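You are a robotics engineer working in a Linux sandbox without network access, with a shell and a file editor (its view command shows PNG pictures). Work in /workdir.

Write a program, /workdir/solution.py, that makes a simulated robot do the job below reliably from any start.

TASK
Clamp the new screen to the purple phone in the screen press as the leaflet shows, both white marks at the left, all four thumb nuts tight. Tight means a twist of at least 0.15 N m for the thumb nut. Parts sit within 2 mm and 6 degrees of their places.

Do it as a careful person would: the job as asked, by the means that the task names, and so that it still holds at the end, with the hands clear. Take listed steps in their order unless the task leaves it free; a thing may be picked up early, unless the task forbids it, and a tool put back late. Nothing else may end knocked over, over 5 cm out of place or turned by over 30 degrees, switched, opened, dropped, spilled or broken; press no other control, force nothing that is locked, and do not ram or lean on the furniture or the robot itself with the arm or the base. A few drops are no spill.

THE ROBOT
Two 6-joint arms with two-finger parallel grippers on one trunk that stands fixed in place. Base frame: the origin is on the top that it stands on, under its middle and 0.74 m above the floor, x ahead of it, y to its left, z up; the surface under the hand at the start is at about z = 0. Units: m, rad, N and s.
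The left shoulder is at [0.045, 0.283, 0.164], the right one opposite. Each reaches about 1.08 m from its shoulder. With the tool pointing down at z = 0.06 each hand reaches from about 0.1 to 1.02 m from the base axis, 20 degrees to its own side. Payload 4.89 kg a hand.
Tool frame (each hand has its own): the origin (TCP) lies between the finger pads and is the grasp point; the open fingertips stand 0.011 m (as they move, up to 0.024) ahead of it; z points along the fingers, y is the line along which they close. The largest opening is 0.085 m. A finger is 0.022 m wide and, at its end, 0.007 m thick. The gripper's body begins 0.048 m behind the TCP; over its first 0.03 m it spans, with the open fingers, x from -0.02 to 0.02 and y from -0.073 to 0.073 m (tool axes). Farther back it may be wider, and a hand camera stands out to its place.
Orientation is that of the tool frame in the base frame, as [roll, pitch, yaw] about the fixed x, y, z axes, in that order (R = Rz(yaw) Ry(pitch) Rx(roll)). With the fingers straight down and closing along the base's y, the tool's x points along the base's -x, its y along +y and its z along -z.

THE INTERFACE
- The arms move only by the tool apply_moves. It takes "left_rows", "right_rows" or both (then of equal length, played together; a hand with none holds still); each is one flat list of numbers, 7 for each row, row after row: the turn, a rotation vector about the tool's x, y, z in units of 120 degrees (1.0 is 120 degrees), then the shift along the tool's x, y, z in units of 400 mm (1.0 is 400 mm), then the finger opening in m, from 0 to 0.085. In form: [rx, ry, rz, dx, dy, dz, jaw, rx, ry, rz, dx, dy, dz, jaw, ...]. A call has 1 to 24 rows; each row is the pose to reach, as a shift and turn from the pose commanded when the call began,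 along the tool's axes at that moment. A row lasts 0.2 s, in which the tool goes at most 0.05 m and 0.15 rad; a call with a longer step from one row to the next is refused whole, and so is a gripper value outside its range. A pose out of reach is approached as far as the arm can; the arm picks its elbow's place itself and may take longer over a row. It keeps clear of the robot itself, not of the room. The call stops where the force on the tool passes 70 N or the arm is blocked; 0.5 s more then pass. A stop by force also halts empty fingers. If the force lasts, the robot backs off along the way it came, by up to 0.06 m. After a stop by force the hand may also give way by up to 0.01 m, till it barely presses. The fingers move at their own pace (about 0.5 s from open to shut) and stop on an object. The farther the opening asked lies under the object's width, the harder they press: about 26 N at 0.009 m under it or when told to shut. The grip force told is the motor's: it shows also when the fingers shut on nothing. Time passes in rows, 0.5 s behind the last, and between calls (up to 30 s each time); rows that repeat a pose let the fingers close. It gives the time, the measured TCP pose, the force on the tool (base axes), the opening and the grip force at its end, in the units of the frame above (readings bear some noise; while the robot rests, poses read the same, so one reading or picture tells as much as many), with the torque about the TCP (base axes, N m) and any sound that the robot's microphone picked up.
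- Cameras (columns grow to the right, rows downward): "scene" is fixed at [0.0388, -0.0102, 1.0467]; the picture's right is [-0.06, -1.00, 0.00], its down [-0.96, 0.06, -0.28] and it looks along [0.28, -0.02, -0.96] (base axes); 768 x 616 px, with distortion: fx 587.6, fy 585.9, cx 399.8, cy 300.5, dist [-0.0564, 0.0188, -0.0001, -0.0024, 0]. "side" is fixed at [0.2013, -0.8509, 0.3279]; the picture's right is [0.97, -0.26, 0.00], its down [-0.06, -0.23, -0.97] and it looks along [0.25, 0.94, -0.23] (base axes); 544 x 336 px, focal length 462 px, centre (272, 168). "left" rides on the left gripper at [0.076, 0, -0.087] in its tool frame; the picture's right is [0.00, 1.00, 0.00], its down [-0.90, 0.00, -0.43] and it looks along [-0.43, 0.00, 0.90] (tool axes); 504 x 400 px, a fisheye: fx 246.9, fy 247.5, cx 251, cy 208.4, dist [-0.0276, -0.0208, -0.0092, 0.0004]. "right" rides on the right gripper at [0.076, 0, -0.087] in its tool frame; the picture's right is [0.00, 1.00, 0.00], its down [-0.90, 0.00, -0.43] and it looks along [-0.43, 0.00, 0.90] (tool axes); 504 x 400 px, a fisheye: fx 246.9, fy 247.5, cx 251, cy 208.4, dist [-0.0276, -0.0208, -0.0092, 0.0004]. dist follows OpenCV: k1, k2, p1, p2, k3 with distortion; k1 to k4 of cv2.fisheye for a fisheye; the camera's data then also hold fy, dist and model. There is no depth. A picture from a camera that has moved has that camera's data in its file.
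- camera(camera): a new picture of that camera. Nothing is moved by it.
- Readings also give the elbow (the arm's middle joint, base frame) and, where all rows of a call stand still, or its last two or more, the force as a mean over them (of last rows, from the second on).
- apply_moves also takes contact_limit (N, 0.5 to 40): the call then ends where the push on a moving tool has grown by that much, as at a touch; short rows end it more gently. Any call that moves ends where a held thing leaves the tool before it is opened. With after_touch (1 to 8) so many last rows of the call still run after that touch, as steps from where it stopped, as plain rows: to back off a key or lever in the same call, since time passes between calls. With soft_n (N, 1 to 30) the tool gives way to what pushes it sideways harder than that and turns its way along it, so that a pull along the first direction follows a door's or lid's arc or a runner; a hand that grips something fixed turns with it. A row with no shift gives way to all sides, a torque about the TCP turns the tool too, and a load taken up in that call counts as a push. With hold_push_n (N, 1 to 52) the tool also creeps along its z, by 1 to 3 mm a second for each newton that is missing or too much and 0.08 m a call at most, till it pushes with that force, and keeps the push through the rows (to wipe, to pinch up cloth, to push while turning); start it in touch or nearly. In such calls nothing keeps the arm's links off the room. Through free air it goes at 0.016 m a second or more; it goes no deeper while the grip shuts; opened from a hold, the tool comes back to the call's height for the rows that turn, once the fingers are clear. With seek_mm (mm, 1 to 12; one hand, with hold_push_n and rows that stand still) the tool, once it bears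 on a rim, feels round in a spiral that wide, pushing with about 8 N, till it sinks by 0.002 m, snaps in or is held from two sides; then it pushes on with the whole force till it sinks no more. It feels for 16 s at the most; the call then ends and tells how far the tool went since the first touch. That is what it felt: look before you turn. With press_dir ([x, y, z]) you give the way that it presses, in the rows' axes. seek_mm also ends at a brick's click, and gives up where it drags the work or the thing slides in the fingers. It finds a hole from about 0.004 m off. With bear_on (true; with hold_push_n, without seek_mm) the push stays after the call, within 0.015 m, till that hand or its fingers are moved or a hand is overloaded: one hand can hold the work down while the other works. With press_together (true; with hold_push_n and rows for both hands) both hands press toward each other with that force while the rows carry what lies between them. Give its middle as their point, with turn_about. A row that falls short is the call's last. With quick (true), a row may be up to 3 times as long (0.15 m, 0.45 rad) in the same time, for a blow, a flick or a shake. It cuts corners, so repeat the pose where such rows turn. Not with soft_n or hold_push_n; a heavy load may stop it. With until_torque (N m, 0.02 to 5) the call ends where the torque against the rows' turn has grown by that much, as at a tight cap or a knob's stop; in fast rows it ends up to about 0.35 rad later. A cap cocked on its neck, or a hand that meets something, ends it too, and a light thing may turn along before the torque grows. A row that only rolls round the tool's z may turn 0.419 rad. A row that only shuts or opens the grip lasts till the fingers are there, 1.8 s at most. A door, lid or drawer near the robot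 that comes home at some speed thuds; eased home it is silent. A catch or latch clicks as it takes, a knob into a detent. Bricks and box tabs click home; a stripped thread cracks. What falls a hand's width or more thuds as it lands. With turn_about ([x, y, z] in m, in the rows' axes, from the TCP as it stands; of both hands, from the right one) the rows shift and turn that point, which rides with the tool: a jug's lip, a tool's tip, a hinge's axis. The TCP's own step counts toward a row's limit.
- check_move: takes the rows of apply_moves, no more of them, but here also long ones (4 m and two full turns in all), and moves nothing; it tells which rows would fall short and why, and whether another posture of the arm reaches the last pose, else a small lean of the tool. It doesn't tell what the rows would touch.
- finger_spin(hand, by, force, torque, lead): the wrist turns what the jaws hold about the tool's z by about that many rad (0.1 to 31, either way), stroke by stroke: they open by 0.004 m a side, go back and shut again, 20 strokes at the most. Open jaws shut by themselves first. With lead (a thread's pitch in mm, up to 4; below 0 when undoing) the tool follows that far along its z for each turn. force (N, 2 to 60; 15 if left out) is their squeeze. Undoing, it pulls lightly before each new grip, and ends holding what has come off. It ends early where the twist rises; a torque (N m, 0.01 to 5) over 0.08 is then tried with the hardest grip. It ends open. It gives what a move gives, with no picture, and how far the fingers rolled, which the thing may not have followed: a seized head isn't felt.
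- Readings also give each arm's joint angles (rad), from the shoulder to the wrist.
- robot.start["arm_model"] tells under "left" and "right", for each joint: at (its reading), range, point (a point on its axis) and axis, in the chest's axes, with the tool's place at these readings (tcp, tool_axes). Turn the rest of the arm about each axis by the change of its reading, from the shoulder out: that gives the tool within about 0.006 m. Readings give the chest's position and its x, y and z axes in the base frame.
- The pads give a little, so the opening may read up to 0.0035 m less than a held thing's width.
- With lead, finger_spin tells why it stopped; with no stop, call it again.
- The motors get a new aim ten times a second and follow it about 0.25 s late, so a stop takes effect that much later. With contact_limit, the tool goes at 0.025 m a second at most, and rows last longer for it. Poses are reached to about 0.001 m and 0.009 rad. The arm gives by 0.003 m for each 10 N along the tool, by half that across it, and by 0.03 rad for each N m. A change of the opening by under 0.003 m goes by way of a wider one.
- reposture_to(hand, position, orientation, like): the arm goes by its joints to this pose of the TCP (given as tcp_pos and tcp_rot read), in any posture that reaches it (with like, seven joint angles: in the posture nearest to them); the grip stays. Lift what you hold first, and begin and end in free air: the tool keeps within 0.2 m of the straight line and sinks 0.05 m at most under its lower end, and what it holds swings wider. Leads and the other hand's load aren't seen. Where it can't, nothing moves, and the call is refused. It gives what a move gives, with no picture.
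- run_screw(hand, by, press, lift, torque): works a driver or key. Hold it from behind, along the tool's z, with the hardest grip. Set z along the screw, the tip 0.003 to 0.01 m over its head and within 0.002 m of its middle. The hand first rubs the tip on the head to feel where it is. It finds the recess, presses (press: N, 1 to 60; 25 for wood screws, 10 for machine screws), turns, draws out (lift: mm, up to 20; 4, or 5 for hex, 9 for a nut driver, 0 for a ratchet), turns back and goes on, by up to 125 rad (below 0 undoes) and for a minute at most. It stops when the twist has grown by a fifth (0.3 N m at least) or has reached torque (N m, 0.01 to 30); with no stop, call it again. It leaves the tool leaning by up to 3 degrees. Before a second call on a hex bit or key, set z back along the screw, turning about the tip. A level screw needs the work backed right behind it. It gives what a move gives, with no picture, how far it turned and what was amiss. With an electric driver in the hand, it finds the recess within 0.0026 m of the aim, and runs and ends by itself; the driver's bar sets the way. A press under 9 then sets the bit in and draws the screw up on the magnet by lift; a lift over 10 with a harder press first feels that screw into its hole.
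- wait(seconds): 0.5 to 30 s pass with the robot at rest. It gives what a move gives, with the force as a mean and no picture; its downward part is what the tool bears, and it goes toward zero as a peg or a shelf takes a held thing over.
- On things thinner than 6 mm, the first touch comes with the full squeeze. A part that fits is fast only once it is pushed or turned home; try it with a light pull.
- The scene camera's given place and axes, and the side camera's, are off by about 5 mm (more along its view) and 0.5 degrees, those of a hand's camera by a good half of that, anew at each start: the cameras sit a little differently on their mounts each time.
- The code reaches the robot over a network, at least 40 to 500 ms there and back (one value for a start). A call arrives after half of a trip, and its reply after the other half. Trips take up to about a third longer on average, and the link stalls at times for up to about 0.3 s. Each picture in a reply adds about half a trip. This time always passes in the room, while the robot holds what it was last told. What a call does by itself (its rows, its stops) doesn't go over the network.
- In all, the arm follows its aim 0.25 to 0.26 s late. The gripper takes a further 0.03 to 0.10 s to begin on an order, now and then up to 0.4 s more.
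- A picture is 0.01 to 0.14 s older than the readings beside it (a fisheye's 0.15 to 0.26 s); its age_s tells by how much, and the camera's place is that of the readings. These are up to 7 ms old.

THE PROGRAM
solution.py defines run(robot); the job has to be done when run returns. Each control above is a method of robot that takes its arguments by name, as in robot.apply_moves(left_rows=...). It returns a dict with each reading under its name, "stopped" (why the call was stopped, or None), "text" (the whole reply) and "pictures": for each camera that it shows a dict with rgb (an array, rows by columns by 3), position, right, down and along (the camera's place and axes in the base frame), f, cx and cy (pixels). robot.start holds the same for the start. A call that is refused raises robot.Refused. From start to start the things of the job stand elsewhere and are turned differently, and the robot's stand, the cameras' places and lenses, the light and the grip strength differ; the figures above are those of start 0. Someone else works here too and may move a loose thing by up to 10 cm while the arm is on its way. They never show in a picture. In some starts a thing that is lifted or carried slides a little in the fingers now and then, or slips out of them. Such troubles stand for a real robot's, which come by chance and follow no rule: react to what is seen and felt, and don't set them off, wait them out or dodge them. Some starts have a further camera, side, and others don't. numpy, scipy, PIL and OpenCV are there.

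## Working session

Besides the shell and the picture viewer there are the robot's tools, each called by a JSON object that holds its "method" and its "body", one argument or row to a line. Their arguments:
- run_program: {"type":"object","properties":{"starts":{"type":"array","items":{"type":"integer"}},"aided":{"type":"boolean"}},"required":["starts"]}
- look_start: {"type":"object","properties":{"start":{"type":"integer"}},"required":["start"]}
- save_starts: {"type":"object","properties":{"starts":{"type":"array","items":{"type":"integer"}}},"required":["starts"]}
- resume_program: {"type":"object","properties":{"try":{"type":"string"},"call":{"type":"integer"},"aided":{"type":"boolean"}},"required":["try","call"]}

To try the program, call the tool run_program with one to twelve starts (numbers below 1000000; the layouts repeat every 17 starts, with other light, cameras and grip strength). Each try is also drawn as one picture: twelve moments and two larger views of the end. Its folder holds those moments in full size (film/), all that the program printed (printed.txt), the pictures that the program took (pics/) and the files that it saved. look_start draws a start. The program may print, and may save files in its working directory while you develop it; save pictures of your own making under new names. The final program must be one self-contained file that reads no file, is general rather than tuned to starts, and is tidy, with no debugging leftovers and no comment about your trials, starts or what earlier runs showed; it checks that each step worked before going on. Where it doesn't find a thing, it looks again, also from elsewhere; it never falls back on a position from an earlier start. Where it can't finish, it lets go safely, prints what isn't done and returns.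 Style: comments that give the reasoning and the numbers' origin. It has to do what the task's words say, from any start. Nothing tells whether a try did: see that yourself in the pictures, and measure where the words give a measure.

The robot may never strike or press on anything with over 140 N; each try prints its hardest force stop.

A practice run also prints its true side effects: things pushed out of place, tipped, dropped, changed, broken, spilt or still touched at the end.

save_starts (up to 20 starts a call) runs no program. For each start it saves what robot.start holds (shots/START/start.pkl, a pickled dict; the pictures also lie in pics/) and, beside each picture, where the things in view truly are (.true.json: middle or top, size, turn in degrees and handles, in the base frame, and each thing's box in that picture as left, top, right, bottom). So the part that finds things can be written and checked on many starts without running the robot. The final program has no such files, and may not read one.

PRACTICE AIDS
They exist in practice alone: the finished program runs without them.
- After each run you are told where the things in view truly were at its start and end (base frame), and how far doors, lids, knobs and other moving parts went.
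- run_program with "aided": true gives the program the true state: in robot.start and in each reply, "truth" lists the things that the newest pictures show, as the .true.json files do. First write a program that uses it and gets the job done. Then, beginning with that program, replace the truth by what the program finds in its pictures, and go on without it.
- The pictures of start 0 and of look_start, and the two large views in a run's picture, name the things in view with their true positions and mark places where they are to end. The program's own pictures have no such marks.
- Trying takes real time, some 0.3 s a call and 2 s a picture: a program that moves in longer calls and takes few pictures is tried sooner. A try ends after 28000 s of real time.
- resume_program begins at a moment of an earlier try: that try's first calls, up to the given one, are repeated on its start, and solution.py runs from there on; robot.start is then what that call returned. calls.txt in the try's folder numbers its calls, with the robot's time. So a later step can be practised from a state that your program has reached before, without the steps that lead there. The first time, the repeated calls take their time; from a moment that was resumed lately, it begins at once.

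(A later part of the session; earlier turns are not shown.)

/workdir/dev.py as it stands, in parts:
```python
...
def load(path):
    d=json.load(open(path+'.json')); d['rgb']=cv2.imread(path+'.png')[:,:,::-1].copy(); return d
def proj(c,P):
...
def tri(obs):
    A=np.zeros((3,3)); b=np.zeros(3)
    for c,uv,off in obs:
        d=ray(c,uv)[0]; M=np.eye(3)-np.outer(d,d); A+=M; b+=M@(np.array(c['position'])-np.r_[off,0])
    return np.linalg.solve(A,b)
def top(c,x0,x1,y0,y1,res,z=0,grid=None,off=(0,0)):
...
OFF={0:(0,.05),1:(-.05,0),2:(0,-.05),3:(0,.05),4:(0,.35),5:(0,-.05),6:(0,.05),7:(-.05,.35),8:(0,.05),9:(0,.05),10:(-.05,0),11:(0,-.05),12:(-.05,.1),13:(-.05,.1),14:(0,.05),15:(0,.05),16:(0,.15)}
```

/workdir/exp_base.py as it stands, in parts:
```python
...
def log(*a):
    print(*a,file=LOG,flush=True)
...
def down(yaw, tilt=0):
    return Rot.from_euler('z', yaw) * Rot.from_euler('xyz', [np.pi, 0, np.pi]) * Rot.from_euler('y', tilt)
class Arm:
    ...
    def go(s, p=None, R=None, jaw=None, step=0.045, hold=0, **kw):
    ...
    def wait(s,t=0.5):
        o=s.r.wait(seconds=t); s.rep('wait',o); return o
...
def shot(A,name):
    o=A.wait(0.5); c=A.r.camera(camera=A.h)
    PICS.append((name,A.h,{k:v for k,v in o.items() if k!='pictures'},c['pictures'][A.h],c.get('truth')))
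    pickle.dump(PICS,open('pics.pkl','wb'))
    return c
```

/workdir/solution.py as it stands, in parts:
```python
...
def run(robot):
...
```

View /workdir/tmp/a.png

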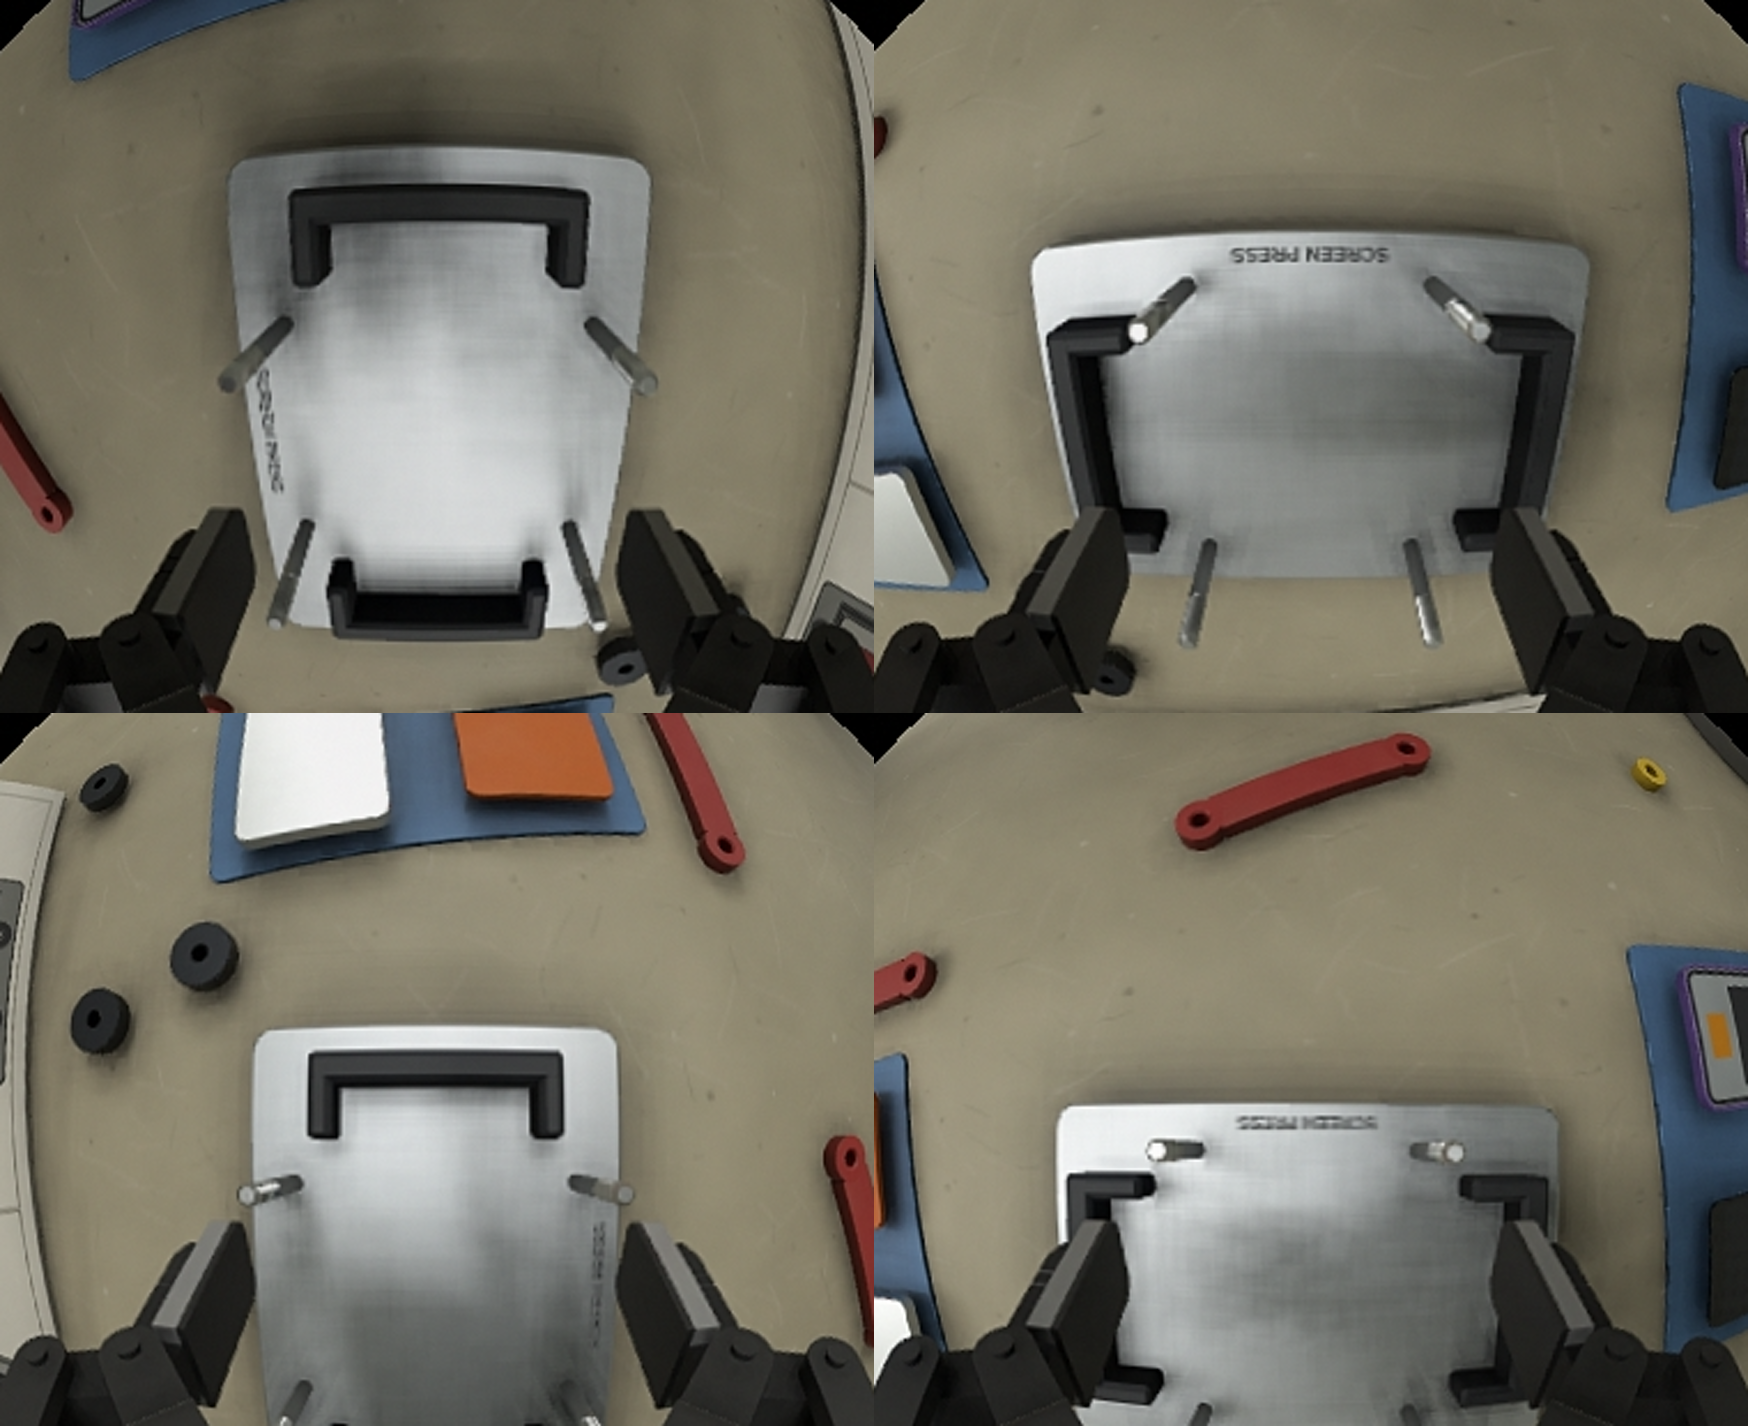

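```bash
cd /workdir
cat > fit0.py <<'EOF'
from dev import *
from scipy.ndimage import map_coordinates
np.set_printoptions(precision=3,suppress=True,linewidth=200)
P=pickle.load(open('runs/004_start0/pics.pkl','rb'))
import sys
src=sys.argv[1]
al=np.array([-0.43,0,0.9028]); al/=np.linalg.norm(al); R0=np.array([[0,1,0],np.cross(al,[0,1,0]),al]).T; t0=np.array([0.0762,0,-0.0867])
def cam(i,x):
    n,h,o,c,t=P[i]; c=dict(c)
    if src=='tcp':
        R=Rot.from_euler('xyz',o['left_tcp_rot']).as_matrix(); Rc=R@R0; pc=np.array(o['left_tcp_pos'])+R@t0
    else:
        Rc=np.array([c['right'],c['down'],c['along']]).T; pc=np.array(c['position'])
    pc=pc+Rc@R0.T@x[3:6]; Rc=Rc@Rot.from_rotvec(x[6:9]).as_matrix()
    c['position']=pc; c['right'],c['down'],c['along']=Rc.T; return c
names='x y yaw tx ty tz rx ry rz xi yi xo yo xe ch bias'.split()
x=np.array([0.357,0.058,np.radians(-98),0,0,0,0,0,0, 0.0665,0.0305,0.0745,0.0385,0.046,0.003,0])
def model(x,C,x_vis):
    xi,yi,xo,yo,xe,ch=x[9:15]; out=[];nn=[]
    Rz=Rot.from_euler('z',x[2]).as_matrix(); Cl=Rot.from_euler('z',x_vis[2]).as_matrix().T@(C-np.r_[x_vis[:2],0])
    for sx in (1,-1):
        segs=[((xo,-yo+.003),(xo,yo-.003),(1,0),0,24),((xi,-yi+.008),(xi,yi-.008),(-1,0),1,16)]
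        for sy in (1,-1):
            segs+=[((xe+.003,sy*yo),(xo-.003,sy*yo),(0,sy),0,8),((xe+.003,sy*yi),(xi-.008,sy*yi),(0,-sy),1,4),((xe,sy*(yi+.003)),(xe,sy*(yo-.002)),(-1,0),0,2)]
        for a,b,n,inner,k in segs:
            p=np.linspace(a,b,k)*[sx,1]; n=np.array(n)*[sx,1]
            p0=np.round(p[0],3)
            d=(Cl[:2]-p0)@n
            if d>0: q=np.c_[p,np.full(k,0.014)]
            elif inner: q=np.c_[p,np.full(k,0.032-ch)]
            else: q=np.c_[p,np.full(k,0.032)]
            out.append(q); nn.append(np.tile(np.r_[n,0],(k,1)))
    return np.vstack(out)@Rz.T+np.r_[x[:2],0], np.vstack(nn)@Rz.T
for it,rng in enumerate([12,8,5,3,3,2,2,2]):
    Js=[];rs=[];vis=[];ids=[]
    for i in range(len(P)):
        c=cam(i,x); C=c['position']; p,n=model(x,C,x); t=np.cross(n,[0,0,1])
        uv=proj(c,p); tt=proj(c,p+t*1e-3)-uv; tt/=np.linalg.norm(tt,axis=1,keepdims=True); nn=tt[:,::-1]*[1,-1]
        nn*=np.sign(((proj(c,p+n*1e-3)-uv)*nn).sum(1))[:,None]
        g=cv2.GaussianBlur(c['rgb'].astype(np.float32).mean(2),(0,0),0.6)
        s=np.arange(-rng-1,rng+1.01,0.25); q=uv[:,None]+s[None,:,None]*nn[:,None]
        pr=map_coordinates(g,[q[...,1],q[...,0]],order=3,mode='nearest'); gr=pr[:,4:]-pr[:,:-4]; s=s[2:-2]
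        k=np.clip(gr.argmax(1),1,len(s)-2); r_=np.arange(len(k)); a,b,d=gr[r_,k-1],gr[r_,k],gr[r_,k+1]
        off=s[k]+0.25*0.5*(a-d)/np.minimum(a-2*b+d,-1e-6)
        ok=(b>8)&(np.abs(off)<rng)&~((uv[:,1]>235)&(np.abs(np.abs(uv[:,0]-251)-130)<58))&(uv[:,1]<320)
        J=[]
        for j in range(len(x)):
            y=x.copy(); y[j]+=1e-6; J.append(((proj(cam(i,y),model(y,C,x)[0])-uv)*nn).sum(1)/1e-6)
        J=np.array(J).T; J[:,-1]=1
        Js.append(J[ok]); rs.append(off[ok]-x[-1]); ids.append(np.full(ok.sum(),i)); vis.append((uv,uv+off[:,None]*nn,ok))
    J=np.vstack(Js); r=np.concatenate(rs); ids=np.concatenate(ids); dx=np.zeros(len(x))
    pri=np.full(len(x),1e-3); 
    if it<2: pri[9:]=1e12
    for _ in range(8):
        e=r-J@dx; sc=max(0.25,1.5*np.median(np.abs(e))); w=1/(1+(e/sc)**2)
        dx=np.linalg.solve((J.T*w)@J+np.diag(pri),(J.T*w)@r)
    x+=dx
e=r-J@dx
print('mad',np.median(np.abs(e)),dict(zip(names,np.round(x*1000,2).tolist())))
for i in range(len(P)):
    m=ids==i; A=J[m][:,:3]; print(i,m.sum(),np.round(np.median(np.abs(e[m])),2),1000*np.linalg.solve((A.T*w[m])@A,(A.T*w[m])@e[m]))
ims=[]
for i in (0,2):
    c=cam(i,x); im=cv2.resize(c['rgb'][:,:,::-1],None,fx=3,fy=3,interpolation=cv2.INTER_CUBIC)
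    for a,b,o in zip(*vis[i]): cv2.circle(im,tuple(np.int32(a*3+1.5)),1,(0,255,0) if o else (0,0,255),-1)
    ims.append(im[200:850,330:1200])
cv2.imwrite('tmp/a.png',np.hstack(ims))
pickle.dump([cam(i,x) for i in range(len(P))]+[x],open('tmp/cams_%s.pkl'%src,'wb'))
EOF
python3 fit0.py tcp; python3 fit0.py cam
```

```text
mad 0.14896619855557663 {'x': 357.22, 'y': 57.81, 'yaw': -1705.92, 'tx': -1.63, 'ty': -0.0, 'tz': -2.97, 'rx': -3.26, 'ry': 7.59, 'rz': -3.92, 'xi': 64.98, 'yi': 29.29, 'xo': 76.53, 'yo': 39.01, 'xe': 48.9, 'ch': 1.03, 'bias': -1509.56}
0 113 0.12 [-0.018  0.058 -0.018]
1 133 0.12 [-0.006 -0.033  0.023]
2 93 0.2 [0.078 0.006 0.6  ]
3 132 0.22 [-0.007 -0.025 -0.732]
4 109 0.12 [-0.041 -0.024  0.613]
5 134 0.16 [-0.021  0.017  0.067]
6 59 0.07 [-0.021  0.03   0.304]
7 54 0.11 [ 0.138 -0.03  -1.231]
8 35 0.34 [-0.221 -0.035 -1.861]
9 61 0.11 [ 0.063 -0.035 -0.646]
mad 0.17689694081795376 {'x': 356.78, 'y': 58.27, 'yaw': -1708.63, 'tx': -1.3, 'ty': -0.18, 'tz': -3.23, 'rx': -4.29, 'ry': 8.29, 'rz': -1.75, 'xi': 65.22, 'yi': 29.58, 'xo': 76.61, 'yo': 38.91, 'xe': 49.07, 'ch': -0.26, 'bias': -1379.73}
0 124 0.17 [-0.035  0.093 -0.042]
1 133 0.14 [ 0.029 -0.068  0.271]
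2 93 0.26 [0.082 0.072 0.809]
3 133 0.29 [-0.013 -0.098 -0.306]
4 131 0.17 [-0.022  0.026 -0.103]
5 136 0.22 [-0.07  -0.05   0.141]
6 68 0.1 [ 0.017 -0.008  0.45 ]
7 54 0.17 [ 0.304 -0.03  -0.501]
8 40 0.15 [ 0.002  0.031 -1.004]
9 62 0.11 [ 0.016 -0.011  0.058]
```

View /workdir/tmp/a.png

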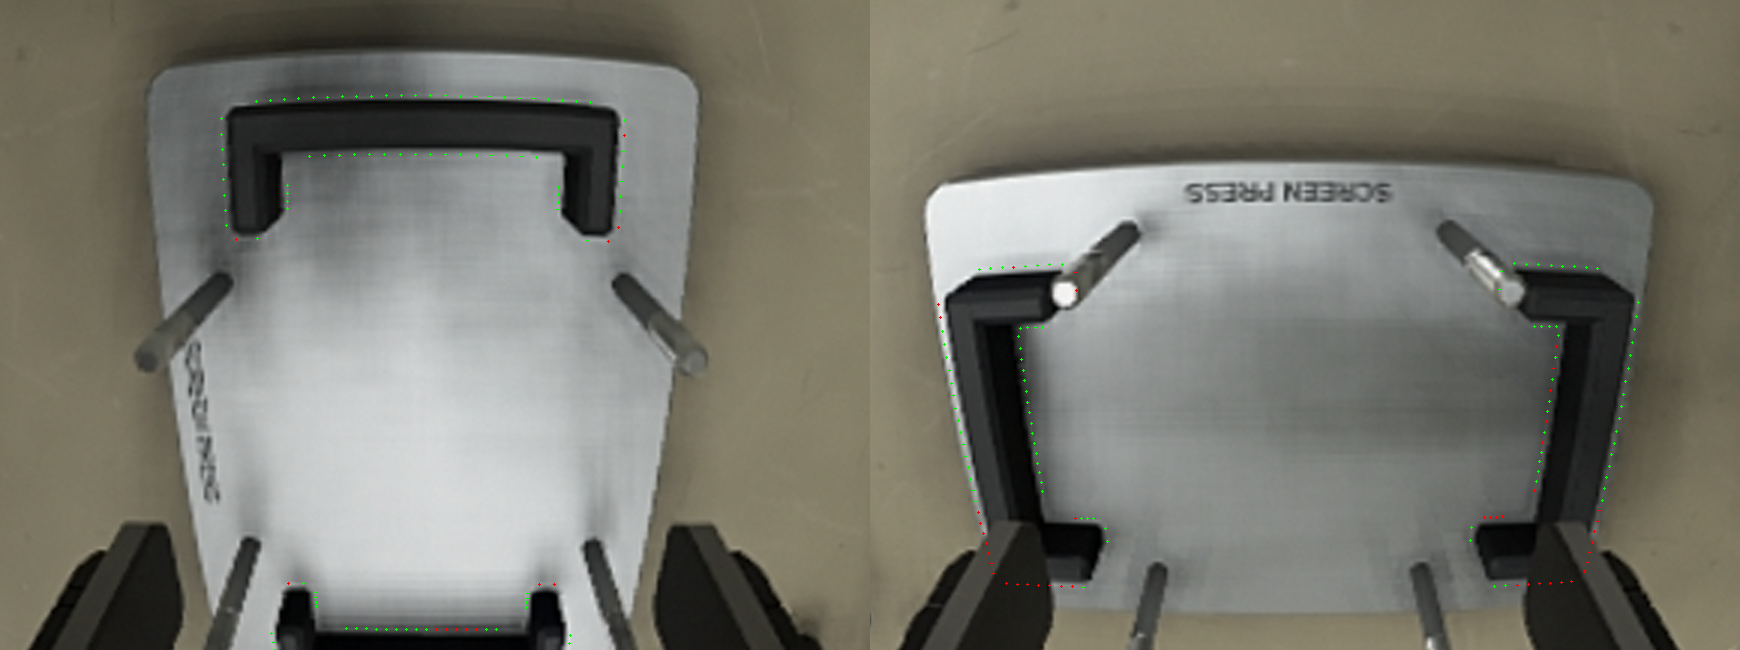

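```bash
cd /workdir
cat exp_base.py > solution.py; cat >> solution.py <<'EOF'
def settle(A,p,R,tag,n=4,gain=1.0):
    o=A.wait()
    out=[]
    for k in range(n+1):
        e=np.array(p)-o[A.h+'_tcp_pos']; er=(R*Rot.from_euler('xyz',o[A.h+'_tcp_rot']).inv()).as_rotvec()
        out.append(np.round(np.r_[e,er]*1000,1).tolist())
        if k<n: o=A.go(A.p+gain*e,Rot.from_rotvec(gain*er)*A.R,hold=1)
    log('SETTLE',tag,out)
    return o
def run(robot):
    L = Arm(robot, 'left')
    L.go([0.42, 0.22, 0.30], down(0))
    for i,(p,yaw) in enumerate((([0.45,0.2,0.12],0),([0.33,0.05,0.12],1.4),([0.4,0.1,0.12],-1.0),([0.35,0.0,0.12],0.3))):
        R=down(yaw); L.go(p,R); settle(L,p,R,'fast',4,1.0 if i<2 else 0.7)
        off=L.p-p; dev=[]
        for k in range(8):
            o=L.go(L.p-[0,0,0.002],step=0.001); dev.append(np.round((np.array(o['left_tcp_pos'])-p+[0,0,0.002*(k+1)])*1000,1).tolist())
        log('DESC',dev)
        q=np.array(p)-[0,0,0.036]; o=L.go(L.p-[0,0,0.02],step=0.004); settle(L,q,R,'after desc',3)
        L.go(p)
    def views(c,z,yaws,name,sh=0.0):
        for yaw in yaws:
            R=down(np.radians(yaw),0.2); p=np.r_[c,z]+R.apply([-0.02+sh,0,0])*[1,1,0]
            L.go(p+[0,0,0.03],R); L.go(p,R,hold=1); shot(L,name)
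    L.go([0.33,0.28,0.12],down(0))
    views([0.288,0.285],0.045,(0,-90),'phone')
    views([0.382,0.285],0.045,(0,-90),'screen')
    views([0.496,0.398],0.028,(0,-90),'buffer')
    L.go([0.45,0.2,0.15],down(0)); L.go([0.425,-0.07,0.15])
    views([0.425,-0.07],0.03,(-20,90),'nut')
    L.go([0.3,-0.1,0.15],down(0))
    views([0.212,-0.143],0.028,(0,-90),'bar')
    views([0.288,-0.181],0.045,(-90,0),'pad')
    views([0.377,-0.175],0.045,(0,-90),'plate')
    L.go([0.36,0.058,0.15],down(0))
EOF
```

```text
(no output)
```

{"method": "run_program", "body": {
  "starts": [0],
  "aided": true
}}

```text
start 0: the program ran to its end; ended at 174 s after 142 calls; force stops 0; side effects: none; picture: runs/005_start0/film.png
truly, at the start (base frame, m): screen press middle [0.357, 0.058, 0.032], turned -98.0 degrees; screenless phone middle [0.288, 0.285, 0.016], turned -90.0 degrees; new screen middle [0.382, 0.285, 0.013], turned -90.0 degrees; silicone pad middle [0.288, -0.181, 0.014], turned -93.0 degrees; pressure plate middle [0.377, -0.175, 0.016], turned -92.0 degrees; clamp bar middle [0.166, 0.083, 0.005], turned 18.0 degrees; clamp bar middle [0.212, -0.143, 0.005], turned -1.0 degrees; rubber buffer middle [0.147, 0.26, 0.005], turned -9.0 degrees; rubber buffer middle [0.496, 0.398, 0.005], turned -124.0 degrees; rubber buffer middle [0.547, 0.281, 0.005], turned 107.0 degrees; rubber buffer middle [0.675, 0.285, 0.005], turned 6.0 degrees; thumb nut middle [0.473, -0.056, 0.007], turned -49.0 degrees; thumb nut middle [0.425, -0.07, 0.007], turned 1.0 degrees; thumb nut middle [0.485, -0.182, 0.007], turned 83.0 degrees; thumb nut middle [0.437, -0.314, 0.007], turned 161.0 degrees; lid middle [0.672, -0.32, 0.116], turned -94.0 degrees
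truly, at the end (base frame, m): screen press middle [0.357, 0.058, 0.032], turned -98.0 degrees; screenless phone middle [0.288, 0.285, 0.016], turned -90.0 degrees; new screen middle [0.382, 0.285, 0.013], turned -90.0 degrees; silicone pad middle [0.289, -0.182, 0.014], turned -93.0 degrees; pressure plate middle [0.377, -0.175, 0.016], turned -92.0 degrees; clamp bar middle [0.166, 0.083, 0.005], turned 18.0 degrees; clamp bar middle [0.212, -0.143, 0.005], turned -1.0 degrees; rubber buffer middle [0.147, 0.26, 0.005], turned -9.0 degrees; rubber buffer middle [0.496, 0.398, 0.005], turned -124.0 degrees; rubber buffer middle [0.547, 0.281, 0.005], turned 107.0 degrees; rubber buffer middle [0.675, 0.285, 0.005], turned 6.0 degrees; thumb nut middle [0.473, -0.056, 0.007], turned -49.0 degrees; thumb nut middle [0.425, -0.07, 0.007], turned 1.0 degrees; thumb nut middle [0.485, -0.182, 0.007], turned 83.0 degrees; thumb nut middle [0.437, -0.314, 0.007], turned 161.0 degrees; lid middle [0.672, -0.32, 0.116], turned -94.0 degrees
```

```bash
cd /workdir; grep -E '^(SETTLE|DESC)' runs/005_start0/log.txt | tr -d ' '; grep -c stopped runs/005_start0/log.txt;  python3 -c "
from dev import *
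P=pickle.load(open('runs/005_start0/pics.pkl','rb'))
al=np.array([-0.43,0,0.9028]); al/=np.linalg.norm(al); R0=np.array([[0,1,0],np.cross(al,[0,1,0]),al]).T; t0=np.array([0.0762,0,-0.0867])+[-.0016,0,-.003]
cams=[]
for n,h,o,c,t in P:
    c=dict(c); R=Rot.from_euler('xyz',o['left_tcp_rot']).as_matrix(); c['position']=np.array(o['left_tcp_pos'])+R@t0
    c['right'],c['down'],c['along']=(R@R0@Rot.from_rotvec([-.0033,.0076,-.0039]).as_matrix()).T; cams.append(c)
pickle.dump(cams,open('tmp/cams5.pkl','wb'))
r=0.00016
def T(i,x,y,hx,hy,z): return top(cams[i],x-hx,x+hx-1e-6,y-hy,y+hy-1e-6,r,z)
a=np.hstack([T(0,.288,.285,.04,.072,.02),T(2,.382,.285,.04,.072,.014)])
b=np.hstack([T(4,.496,.398,.02,.024,.01),T(5,.496,.398,.02,.024,.01),T(6,.425,-.07,.02,.024,.014),T(8,.212,-.143,.02,.072,.01)])
c=np.hstack([T(1,.288,.285,.04,.072,.02),T(12,.377,-.175,.04,.072,.02)])
cv2.imwrite('tmp/a.png',np.vstack([a,b,c]))
"
```

```text
SETTLEfast[[-3.1,-0.3,2.4,0.4,0.0,-0.4],[2.1,-0.1,-0.5,0.4,0.0,-0.4],[0.3,-0.1,-0.6,0.4,0.0,-0.4],[0.3,-0.1,-0.6,0.4,0.0,-0.4],[0.4,0.2,0.5,0.4,0.0,-0.4]]
DESC[[-0.6,-0.9,0.7],[-0.4,-0.9,0.7],[-0.6,-0.8,0.4],[0.8,-0.8,1.0],[0.0,-0.8,0.8],[-0.3,-1.5,0.1],[-0.5,-0.7,0.4],[-0.4,-0.7,0.4]]
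SETTLEafterdesc[[-1.0,1.0,-0.2,0.4,0.0,-0.4],[0.4,0.1,-0.2,0.4,0.0,-0.4],[0.4,0.1,0.3,0.4,0.0,-0.4],[0.4,0.1,0.3,0.4,0.0,-0.4]]
SETTLEfast[[-1.3,0.4,1.2,-1.7,1.9,3.4],[0.1,0.3,-0.6,-1.7,1.9,-6.6],[-0.6,0.4,-0.2,-1.5,-8.5,3.4],[0.4,-0.6,-0.5,5.0,5.8,-4.6],[0.2,-0.5,-0.5,5.6,-2.6,3.4]]
DESC[[-1.2,-0.5,-0.4],[-0.4,0.6,-0.1],[-1.0,0.6,-0.5],[-1.0,0.7,-0.7],[-1.0,-0.2,-0.2],[-1.3,0.9,-0.4],[-1.1,0.9,0.6],[-1.3,1.1,0.5]]
SETTLEafterdesc[[1.5,-0.2,0.7,5.6,-2.6,3.4],[-0.2,0.5,-0.8,-3.2,-1.1,3.4],[0.3,0.2,0.5,-4.2,-0.9,-4.6],[-0.5,-0.8,-0.5,2.6,3.2,0.4]]
SETTLEfast[[1.2,0.2,-0.2,2.5,-3.9,-0.4],[-0.4,0.5,-0.1,-1.9,3.0,-0.4],[-0.4,0.5,0.0,-1.9,3.0,-0.4],[-0.3,-0.5,-0.4,-1.9,3.0,-0.4],[-0.4,0.3,-0.3,-1.9,3.0,-0.4]]
DESC[[0.4,0.7,-0.3],[0.4,0.6,-0.4],[0.1,0.6,0.7],[0.1,0.0,-0.1],[-0.2,0.0,-0.6],[0.2,0.9,0.5],[0.1,1.2,-0.3],[0.0,0.2,-0.6]]
SETTLEafterdesc[[-0.8,-0.7,-0.2,-1.9,3.0,-0.4],[0.1,0.2,-0.1,6.3,-6.2,0.6],[0.3,0.6,0.6,-1.9,3.0,-0.4],[0.0,-0.6,0.9,-2.3,-5.7,-0.4]]
SETTLEfast[[0.8,0.7,2.0,-0.6,-0.2,-1.6],[-0.6,0.1,-0.5,0.0,-2.1,-1.6],[-0.6,0.2,-0.5,-0.6,-0.2,-1.6],[-0.6,0.2,-0.5,-0.6,-0.2,-1.6],[0.4,-0.1,-0.6,-0.6,-0.2,-1.6]]
DESC[[-0.1,1.0,0.9],[-0.1,-0.2,0.9],[0.1,0.9,0.7],[-0.2,0.2,0.1],[-0.2,0.0,-0.2],[-0.4,0.1,0.4],[0.4,-0.6,1.2],[0.6,-0.9,-0.2]]
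SETTLEafterdesc[[2.1,-0.7,-0.9,-0.6,-0.2,-1.6],[-0.4,0.1,0.3,-0.6,-0.2,6.4],[-0.4,0.1,-0.9,0.6,0.2,-2.6],[-0.5,0.4,0.1,0.6,0.2,-2.6]]
0
```

View /workdir/tmp/a.png

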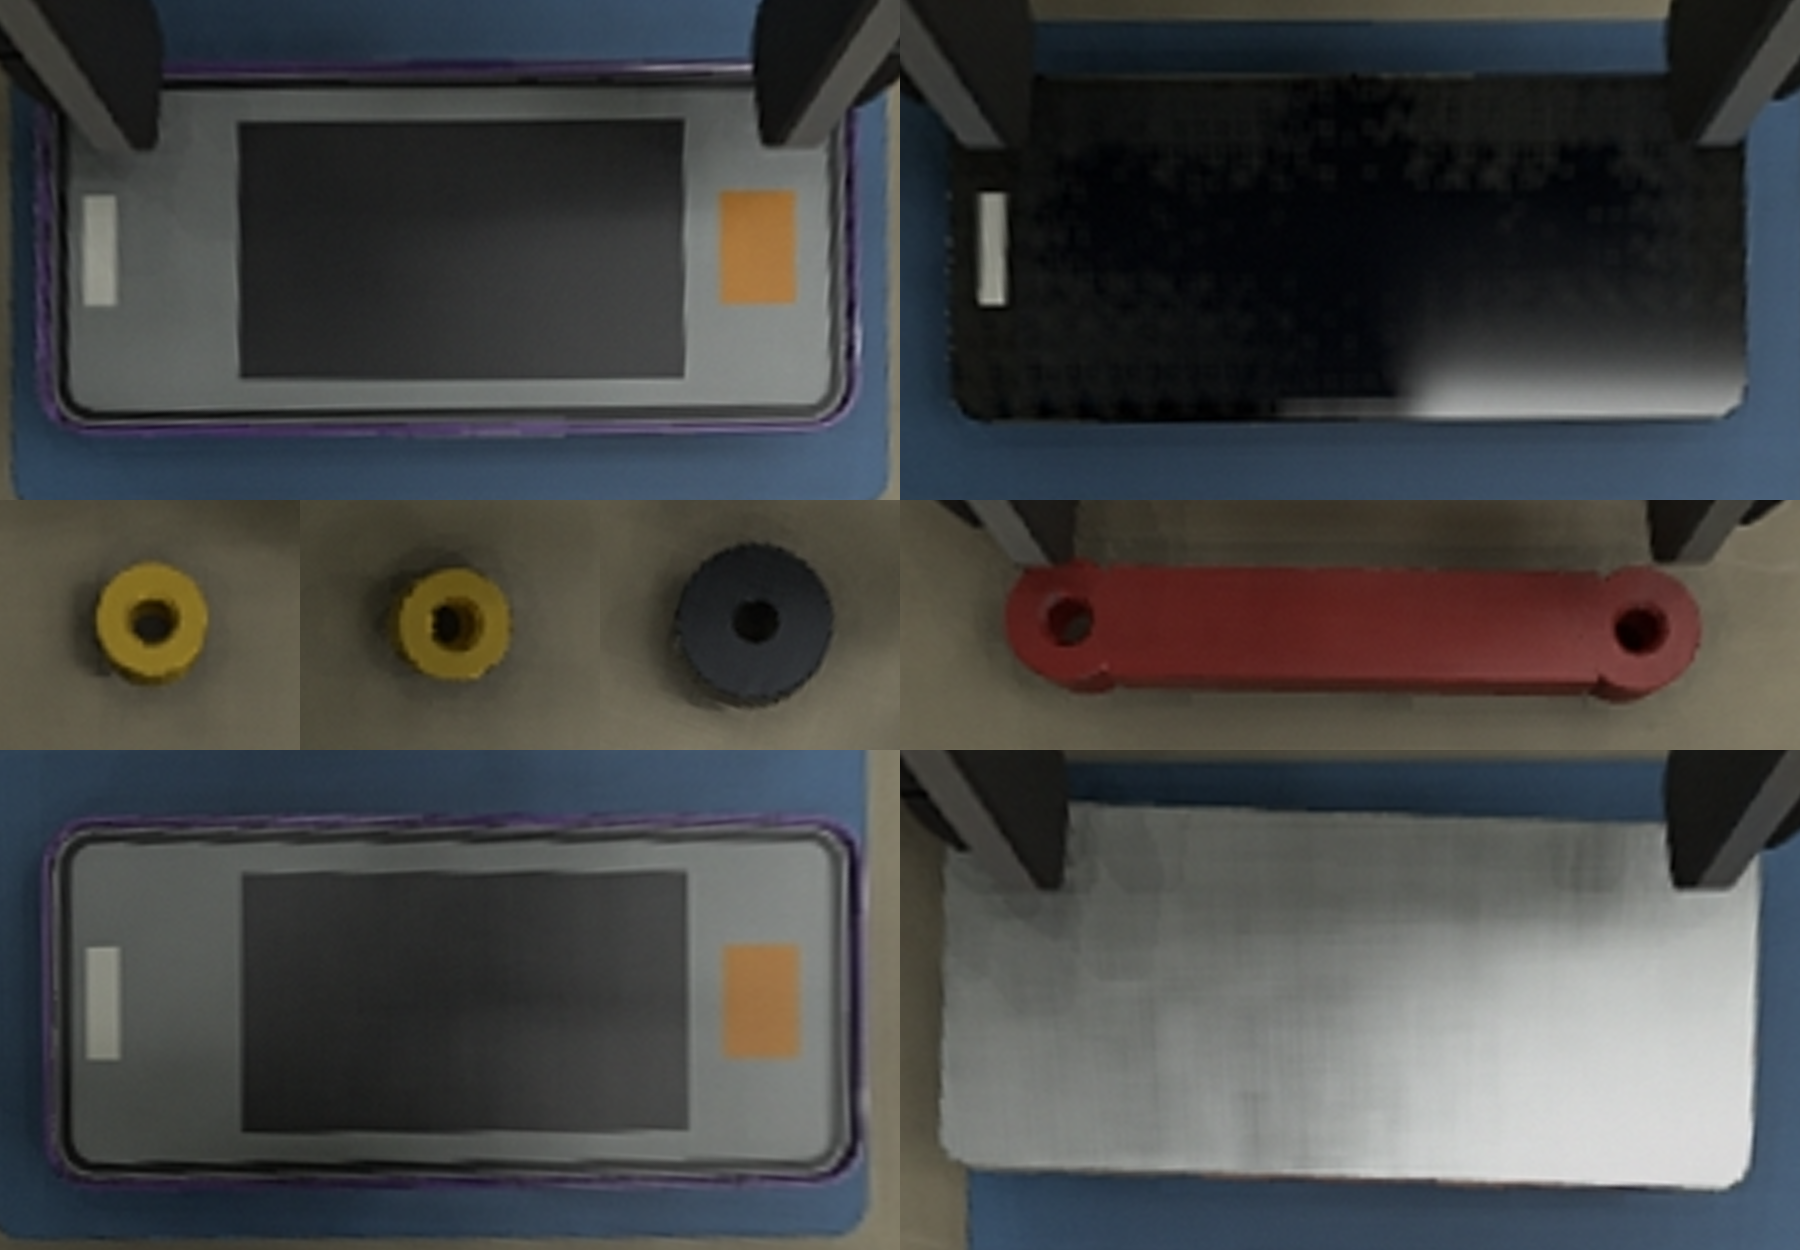

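```bash
cd /workdir
python3 -c "
from dev import *
tiles=[]
for i in (3,6,8,12,14,15,1,7):
    c=load(f'shots/{i}/pics/000_scene'); im=np.ascontiguousarray(c['rgb'][:,:,::-1])
    def line(P,col):
        P=np.array(P,float); P=np.vstack([np.linspace(a,b,10) for a,b in zip(P[:-1],P[1:])]); uv=proj(c,P); uv=uv[np.abs(uv).max(1)<1500]; cv2.polylines(im,[np.int32(uv*8)],False,col,1,cv2.LINE_AA,3)
    a=np.linspace(0,2*np.pi,25)
    for z in (0,0.06): line(np.c_[0.055*np.cos(a),0.055*np.sin(a),a*0+z],(0,255,0))
    z=0.13; line([(0.065,0.03,z),(0.065,-0.03,z),(-0.11,-0.03,z),(-0.11,0.03,z),(0.065,0.03,z)],(0,255,255))
    line([(0,0,0.13),(0,0,0.6)],(0,0,255))
    for z in (0.3,0.5): line(np.c_[0.025*np.cos(a),0.025*np.sin(a),a*0+z],(0,0,255))
    u,v=np.int32(proj(c,[0,0,0.15])); im=cv2.copyMakeBorder(im,200,200,200,200,0)
    tiles.append(cv2.resize(im[v+50:v+350,u+50:u+350],None,fx=1.3,fy=1.3))
cv2.imwrite('tmp/a.png',np.vstack([np.hstack(tiles[:4]),np.hstack(tiles[4:])]))
# leaflet corners and the column top, triangulated over layouts
C={i:load(f'shots/{i}/pics/000_scene') for i in range(17)}
print('leaflet TR',tri([(C[12],(719,264),OFF[12]),(C[13],(537,122),OFF[13]),(C[0],(494,52),OFF[0])]))
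print('leaflet BR',tri([(C[12],(509,432),OFF[12]),(C[13],(489,263),OFF[13]),(C[0],(480,206),OFF[0])]))
print('column',tri([(C[14],(668,505),OFF[14]),(C[13],(692,323),OFF[13]),(C[0],(666,176),OFF[0]),(C[5],(714,117),OFF[5])]))
print('head',tri([(C[2],(262,575),(0,0)),(C[8],(490,495),(0,0))]))
"
```

```text
leaflet TR [ 0.67672178 -0.22251243  0.26983304]
leaflet BR [ 0.52902307 -0.21979019  0.01218645]
column [ 0.46562332 -0.52871959  0.18687362]
head [-0.11900404  0.00662736  0.81530654]
```

View /workdir/tmp/a.png

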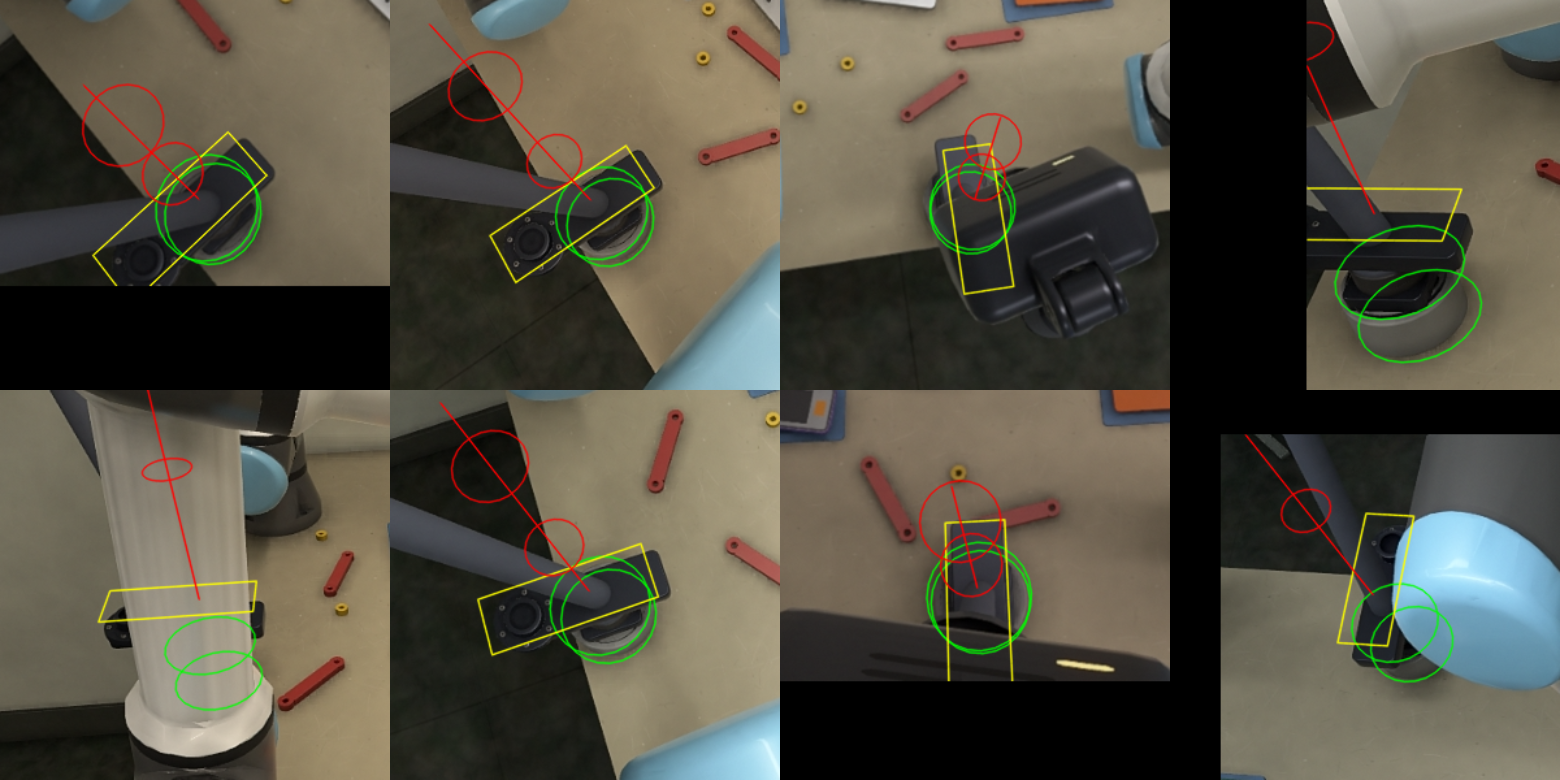

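{"method": "save_starts", "body": {
  "starts": [17,18,19,20,21,22,23,24,25,26,27,28,29,30,31,32,33]
}}

```text
shots/17: start.pkl, pics/000_scene.true.json, pics/000_right.true.json, pics/000_left.true.json, pics/000_side.true.json
shots/18: start.pkl, pics/000_scene.true.json, pics/000_right.true.json, pics/000_left.true.json, pics/000_side.true.json
shots/19: start.pkl, pics/000_scene.true.json, pics/000_right.true.json, pics/000_left.true.json, pics/000_side.true.json
shots/20: start.pkl, pics/000_scene.true.json, pics/000_right.true.json, pics/000_left.true.json, pics/000_side.true.json
shots/21: start.pkl, pics/000_scene.true.json, pics/000_right.true.json, pics/000_left.true.json, pics/000_side.true.json
shots/22: start.pkl, pics/000_scene.true.json, pics/000_right.true.json, pics/000_left.true.json, pics/000_side.true.json
shots/23: start.pkl, pics/000_scene.true.json, pics/000_right.true.json, pics/000_left.true.json, pics/000_side.true.json
shots/24: start.pkl, pics/000_scene.true.json, pics/000_right.true.json, pics/000_left.true.json, pics/000_side.true.json
shots/25: start.pkl, pics/000_scene.true.json, pics/000_right.true.json, pics/000_left.true.json, pics/000_side.true.json
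shots/26: start.pkl, pics/000_scene.true.json, pics/000_right.true.json, pics/000_left.true.json, pics/000_side.true.json
shots/27: start.pkl, pics/000_scene.true.json, pics/000_right.true.json, pics/000_left.true.json, pics/000_side.true.json
shots/28: start.pkl, pics/000_scene.true.json, pics/000_right.true.json, pics/000_left.true.json, pics/000_side.true.json
shots/29: start.pkl, pics/000_scene.true.json, pics/000_right.true.json, pics/000_left.true.json, pics/000_side.true.json
shots/30: start.pkl, pics/000_scene.true.json, pics/000_right.true.json, pics/000_left.true.json, pics/000_side.true.json
shots/31: start.pkl, pics/000_scene.true.json, pics/000_right.true.json, pics/000_left.true.json, pics/000_side.true.json
shots/32: start.pkl, pics/000_scene.true.json, pics/000_right.true.json, pics/000_left.true.json, pics/000_side.true.json
shots/33: start.pkl, pics/000_scene.true.json, pics/000_right.true.json, pics/000_left.true.json, pics/000_side.true.json
```

{"method": "save_starts", "body": {
  "starts": [34,35,36,37,38,39,40,41,42,43,44,45,46,47,48,49,50]
}}

```text
shots/34: start.pkl, pics/000_scene.true.json, pics/000_right.true.json, pics/000_left.true.json, pics/000_side.true.json
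shots/35: start.pkl, pics/000_scene.true.json, pics/000_right.true.json, pics/000_left.true.json, pics/000_side.true.json
shots/36: start.pkl, pics/000_scene.true.json, pics/000_right.true.json, pics/000_left.true.json, pics/000_side.true.json
shots/37: start.pkl, pics/000_scene.true.json, pics/000_right.true.json, pics/000_left.true.json, pics/000_side.true.json
shots/38: start.pkl, pics/000_scene.true.json, pics/000_right.true.json, pics/000_left.true.json, pics/000_side.true.json
shots/39: start.pkl, pics/000_scene.true.json, pics/000_right.true.json, pics/000_left.true.json, pics/000_side.true.json
shots/40: start.pkl, pics/000_scene.true.json, pics/000_right.true.json, pics/000_left.true.json, pics/000_side.true.json
shots/41: start.pkl, pics/000_scene.true.json, pics/000_right.true.json, pics/000_left.true.json, pics/000_side.true.json
shots/42: start.pkl, pics/000_scene.true.json, pics/000_right.true.json, pics/000_left.true.json, pics/000_side.true.json
shots/43: start.pkl, pics/000_scene.true.json, pics/000_right.true.json, pics/000_left.true.json, pics/000_side.true.json
shots/44: start.pkl, pics/000_scene.true.json, pics/000_right.true.json, pics/000_left.true.json, pics/000_side.true.json
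shots/45: start.pkl, pics/000_scene.true.json, pics/000_right.true.json, pics/000_left.true.json, pics/000_side.true.json
shots/46: start.pkl, pics/000_scene.true.json, pics/000_right.true.json, pics/000_left.true.json, pics/000_side.true.json
shots/47: start.pkl, pics/000_scene.true.json, pics/000_right.true.json, pics/000_left.true.json, pics/000_side.true.json
shots/48: start.pkl, pics/000_scene.true.json, pics/000_right.true.json, pics/000_left.true.json, pics/000_side.true.json
shots/49: start.pkl, pics/000_scene.true.json, pics/000_right.true.json, pics/000_left.true.json, pics/000_side.true.json
shots/50: start.pkl, pics/000_scene.true.json, pics/000_right.true.json, pics/000_left.true.json, pics/000_side.true.json
```

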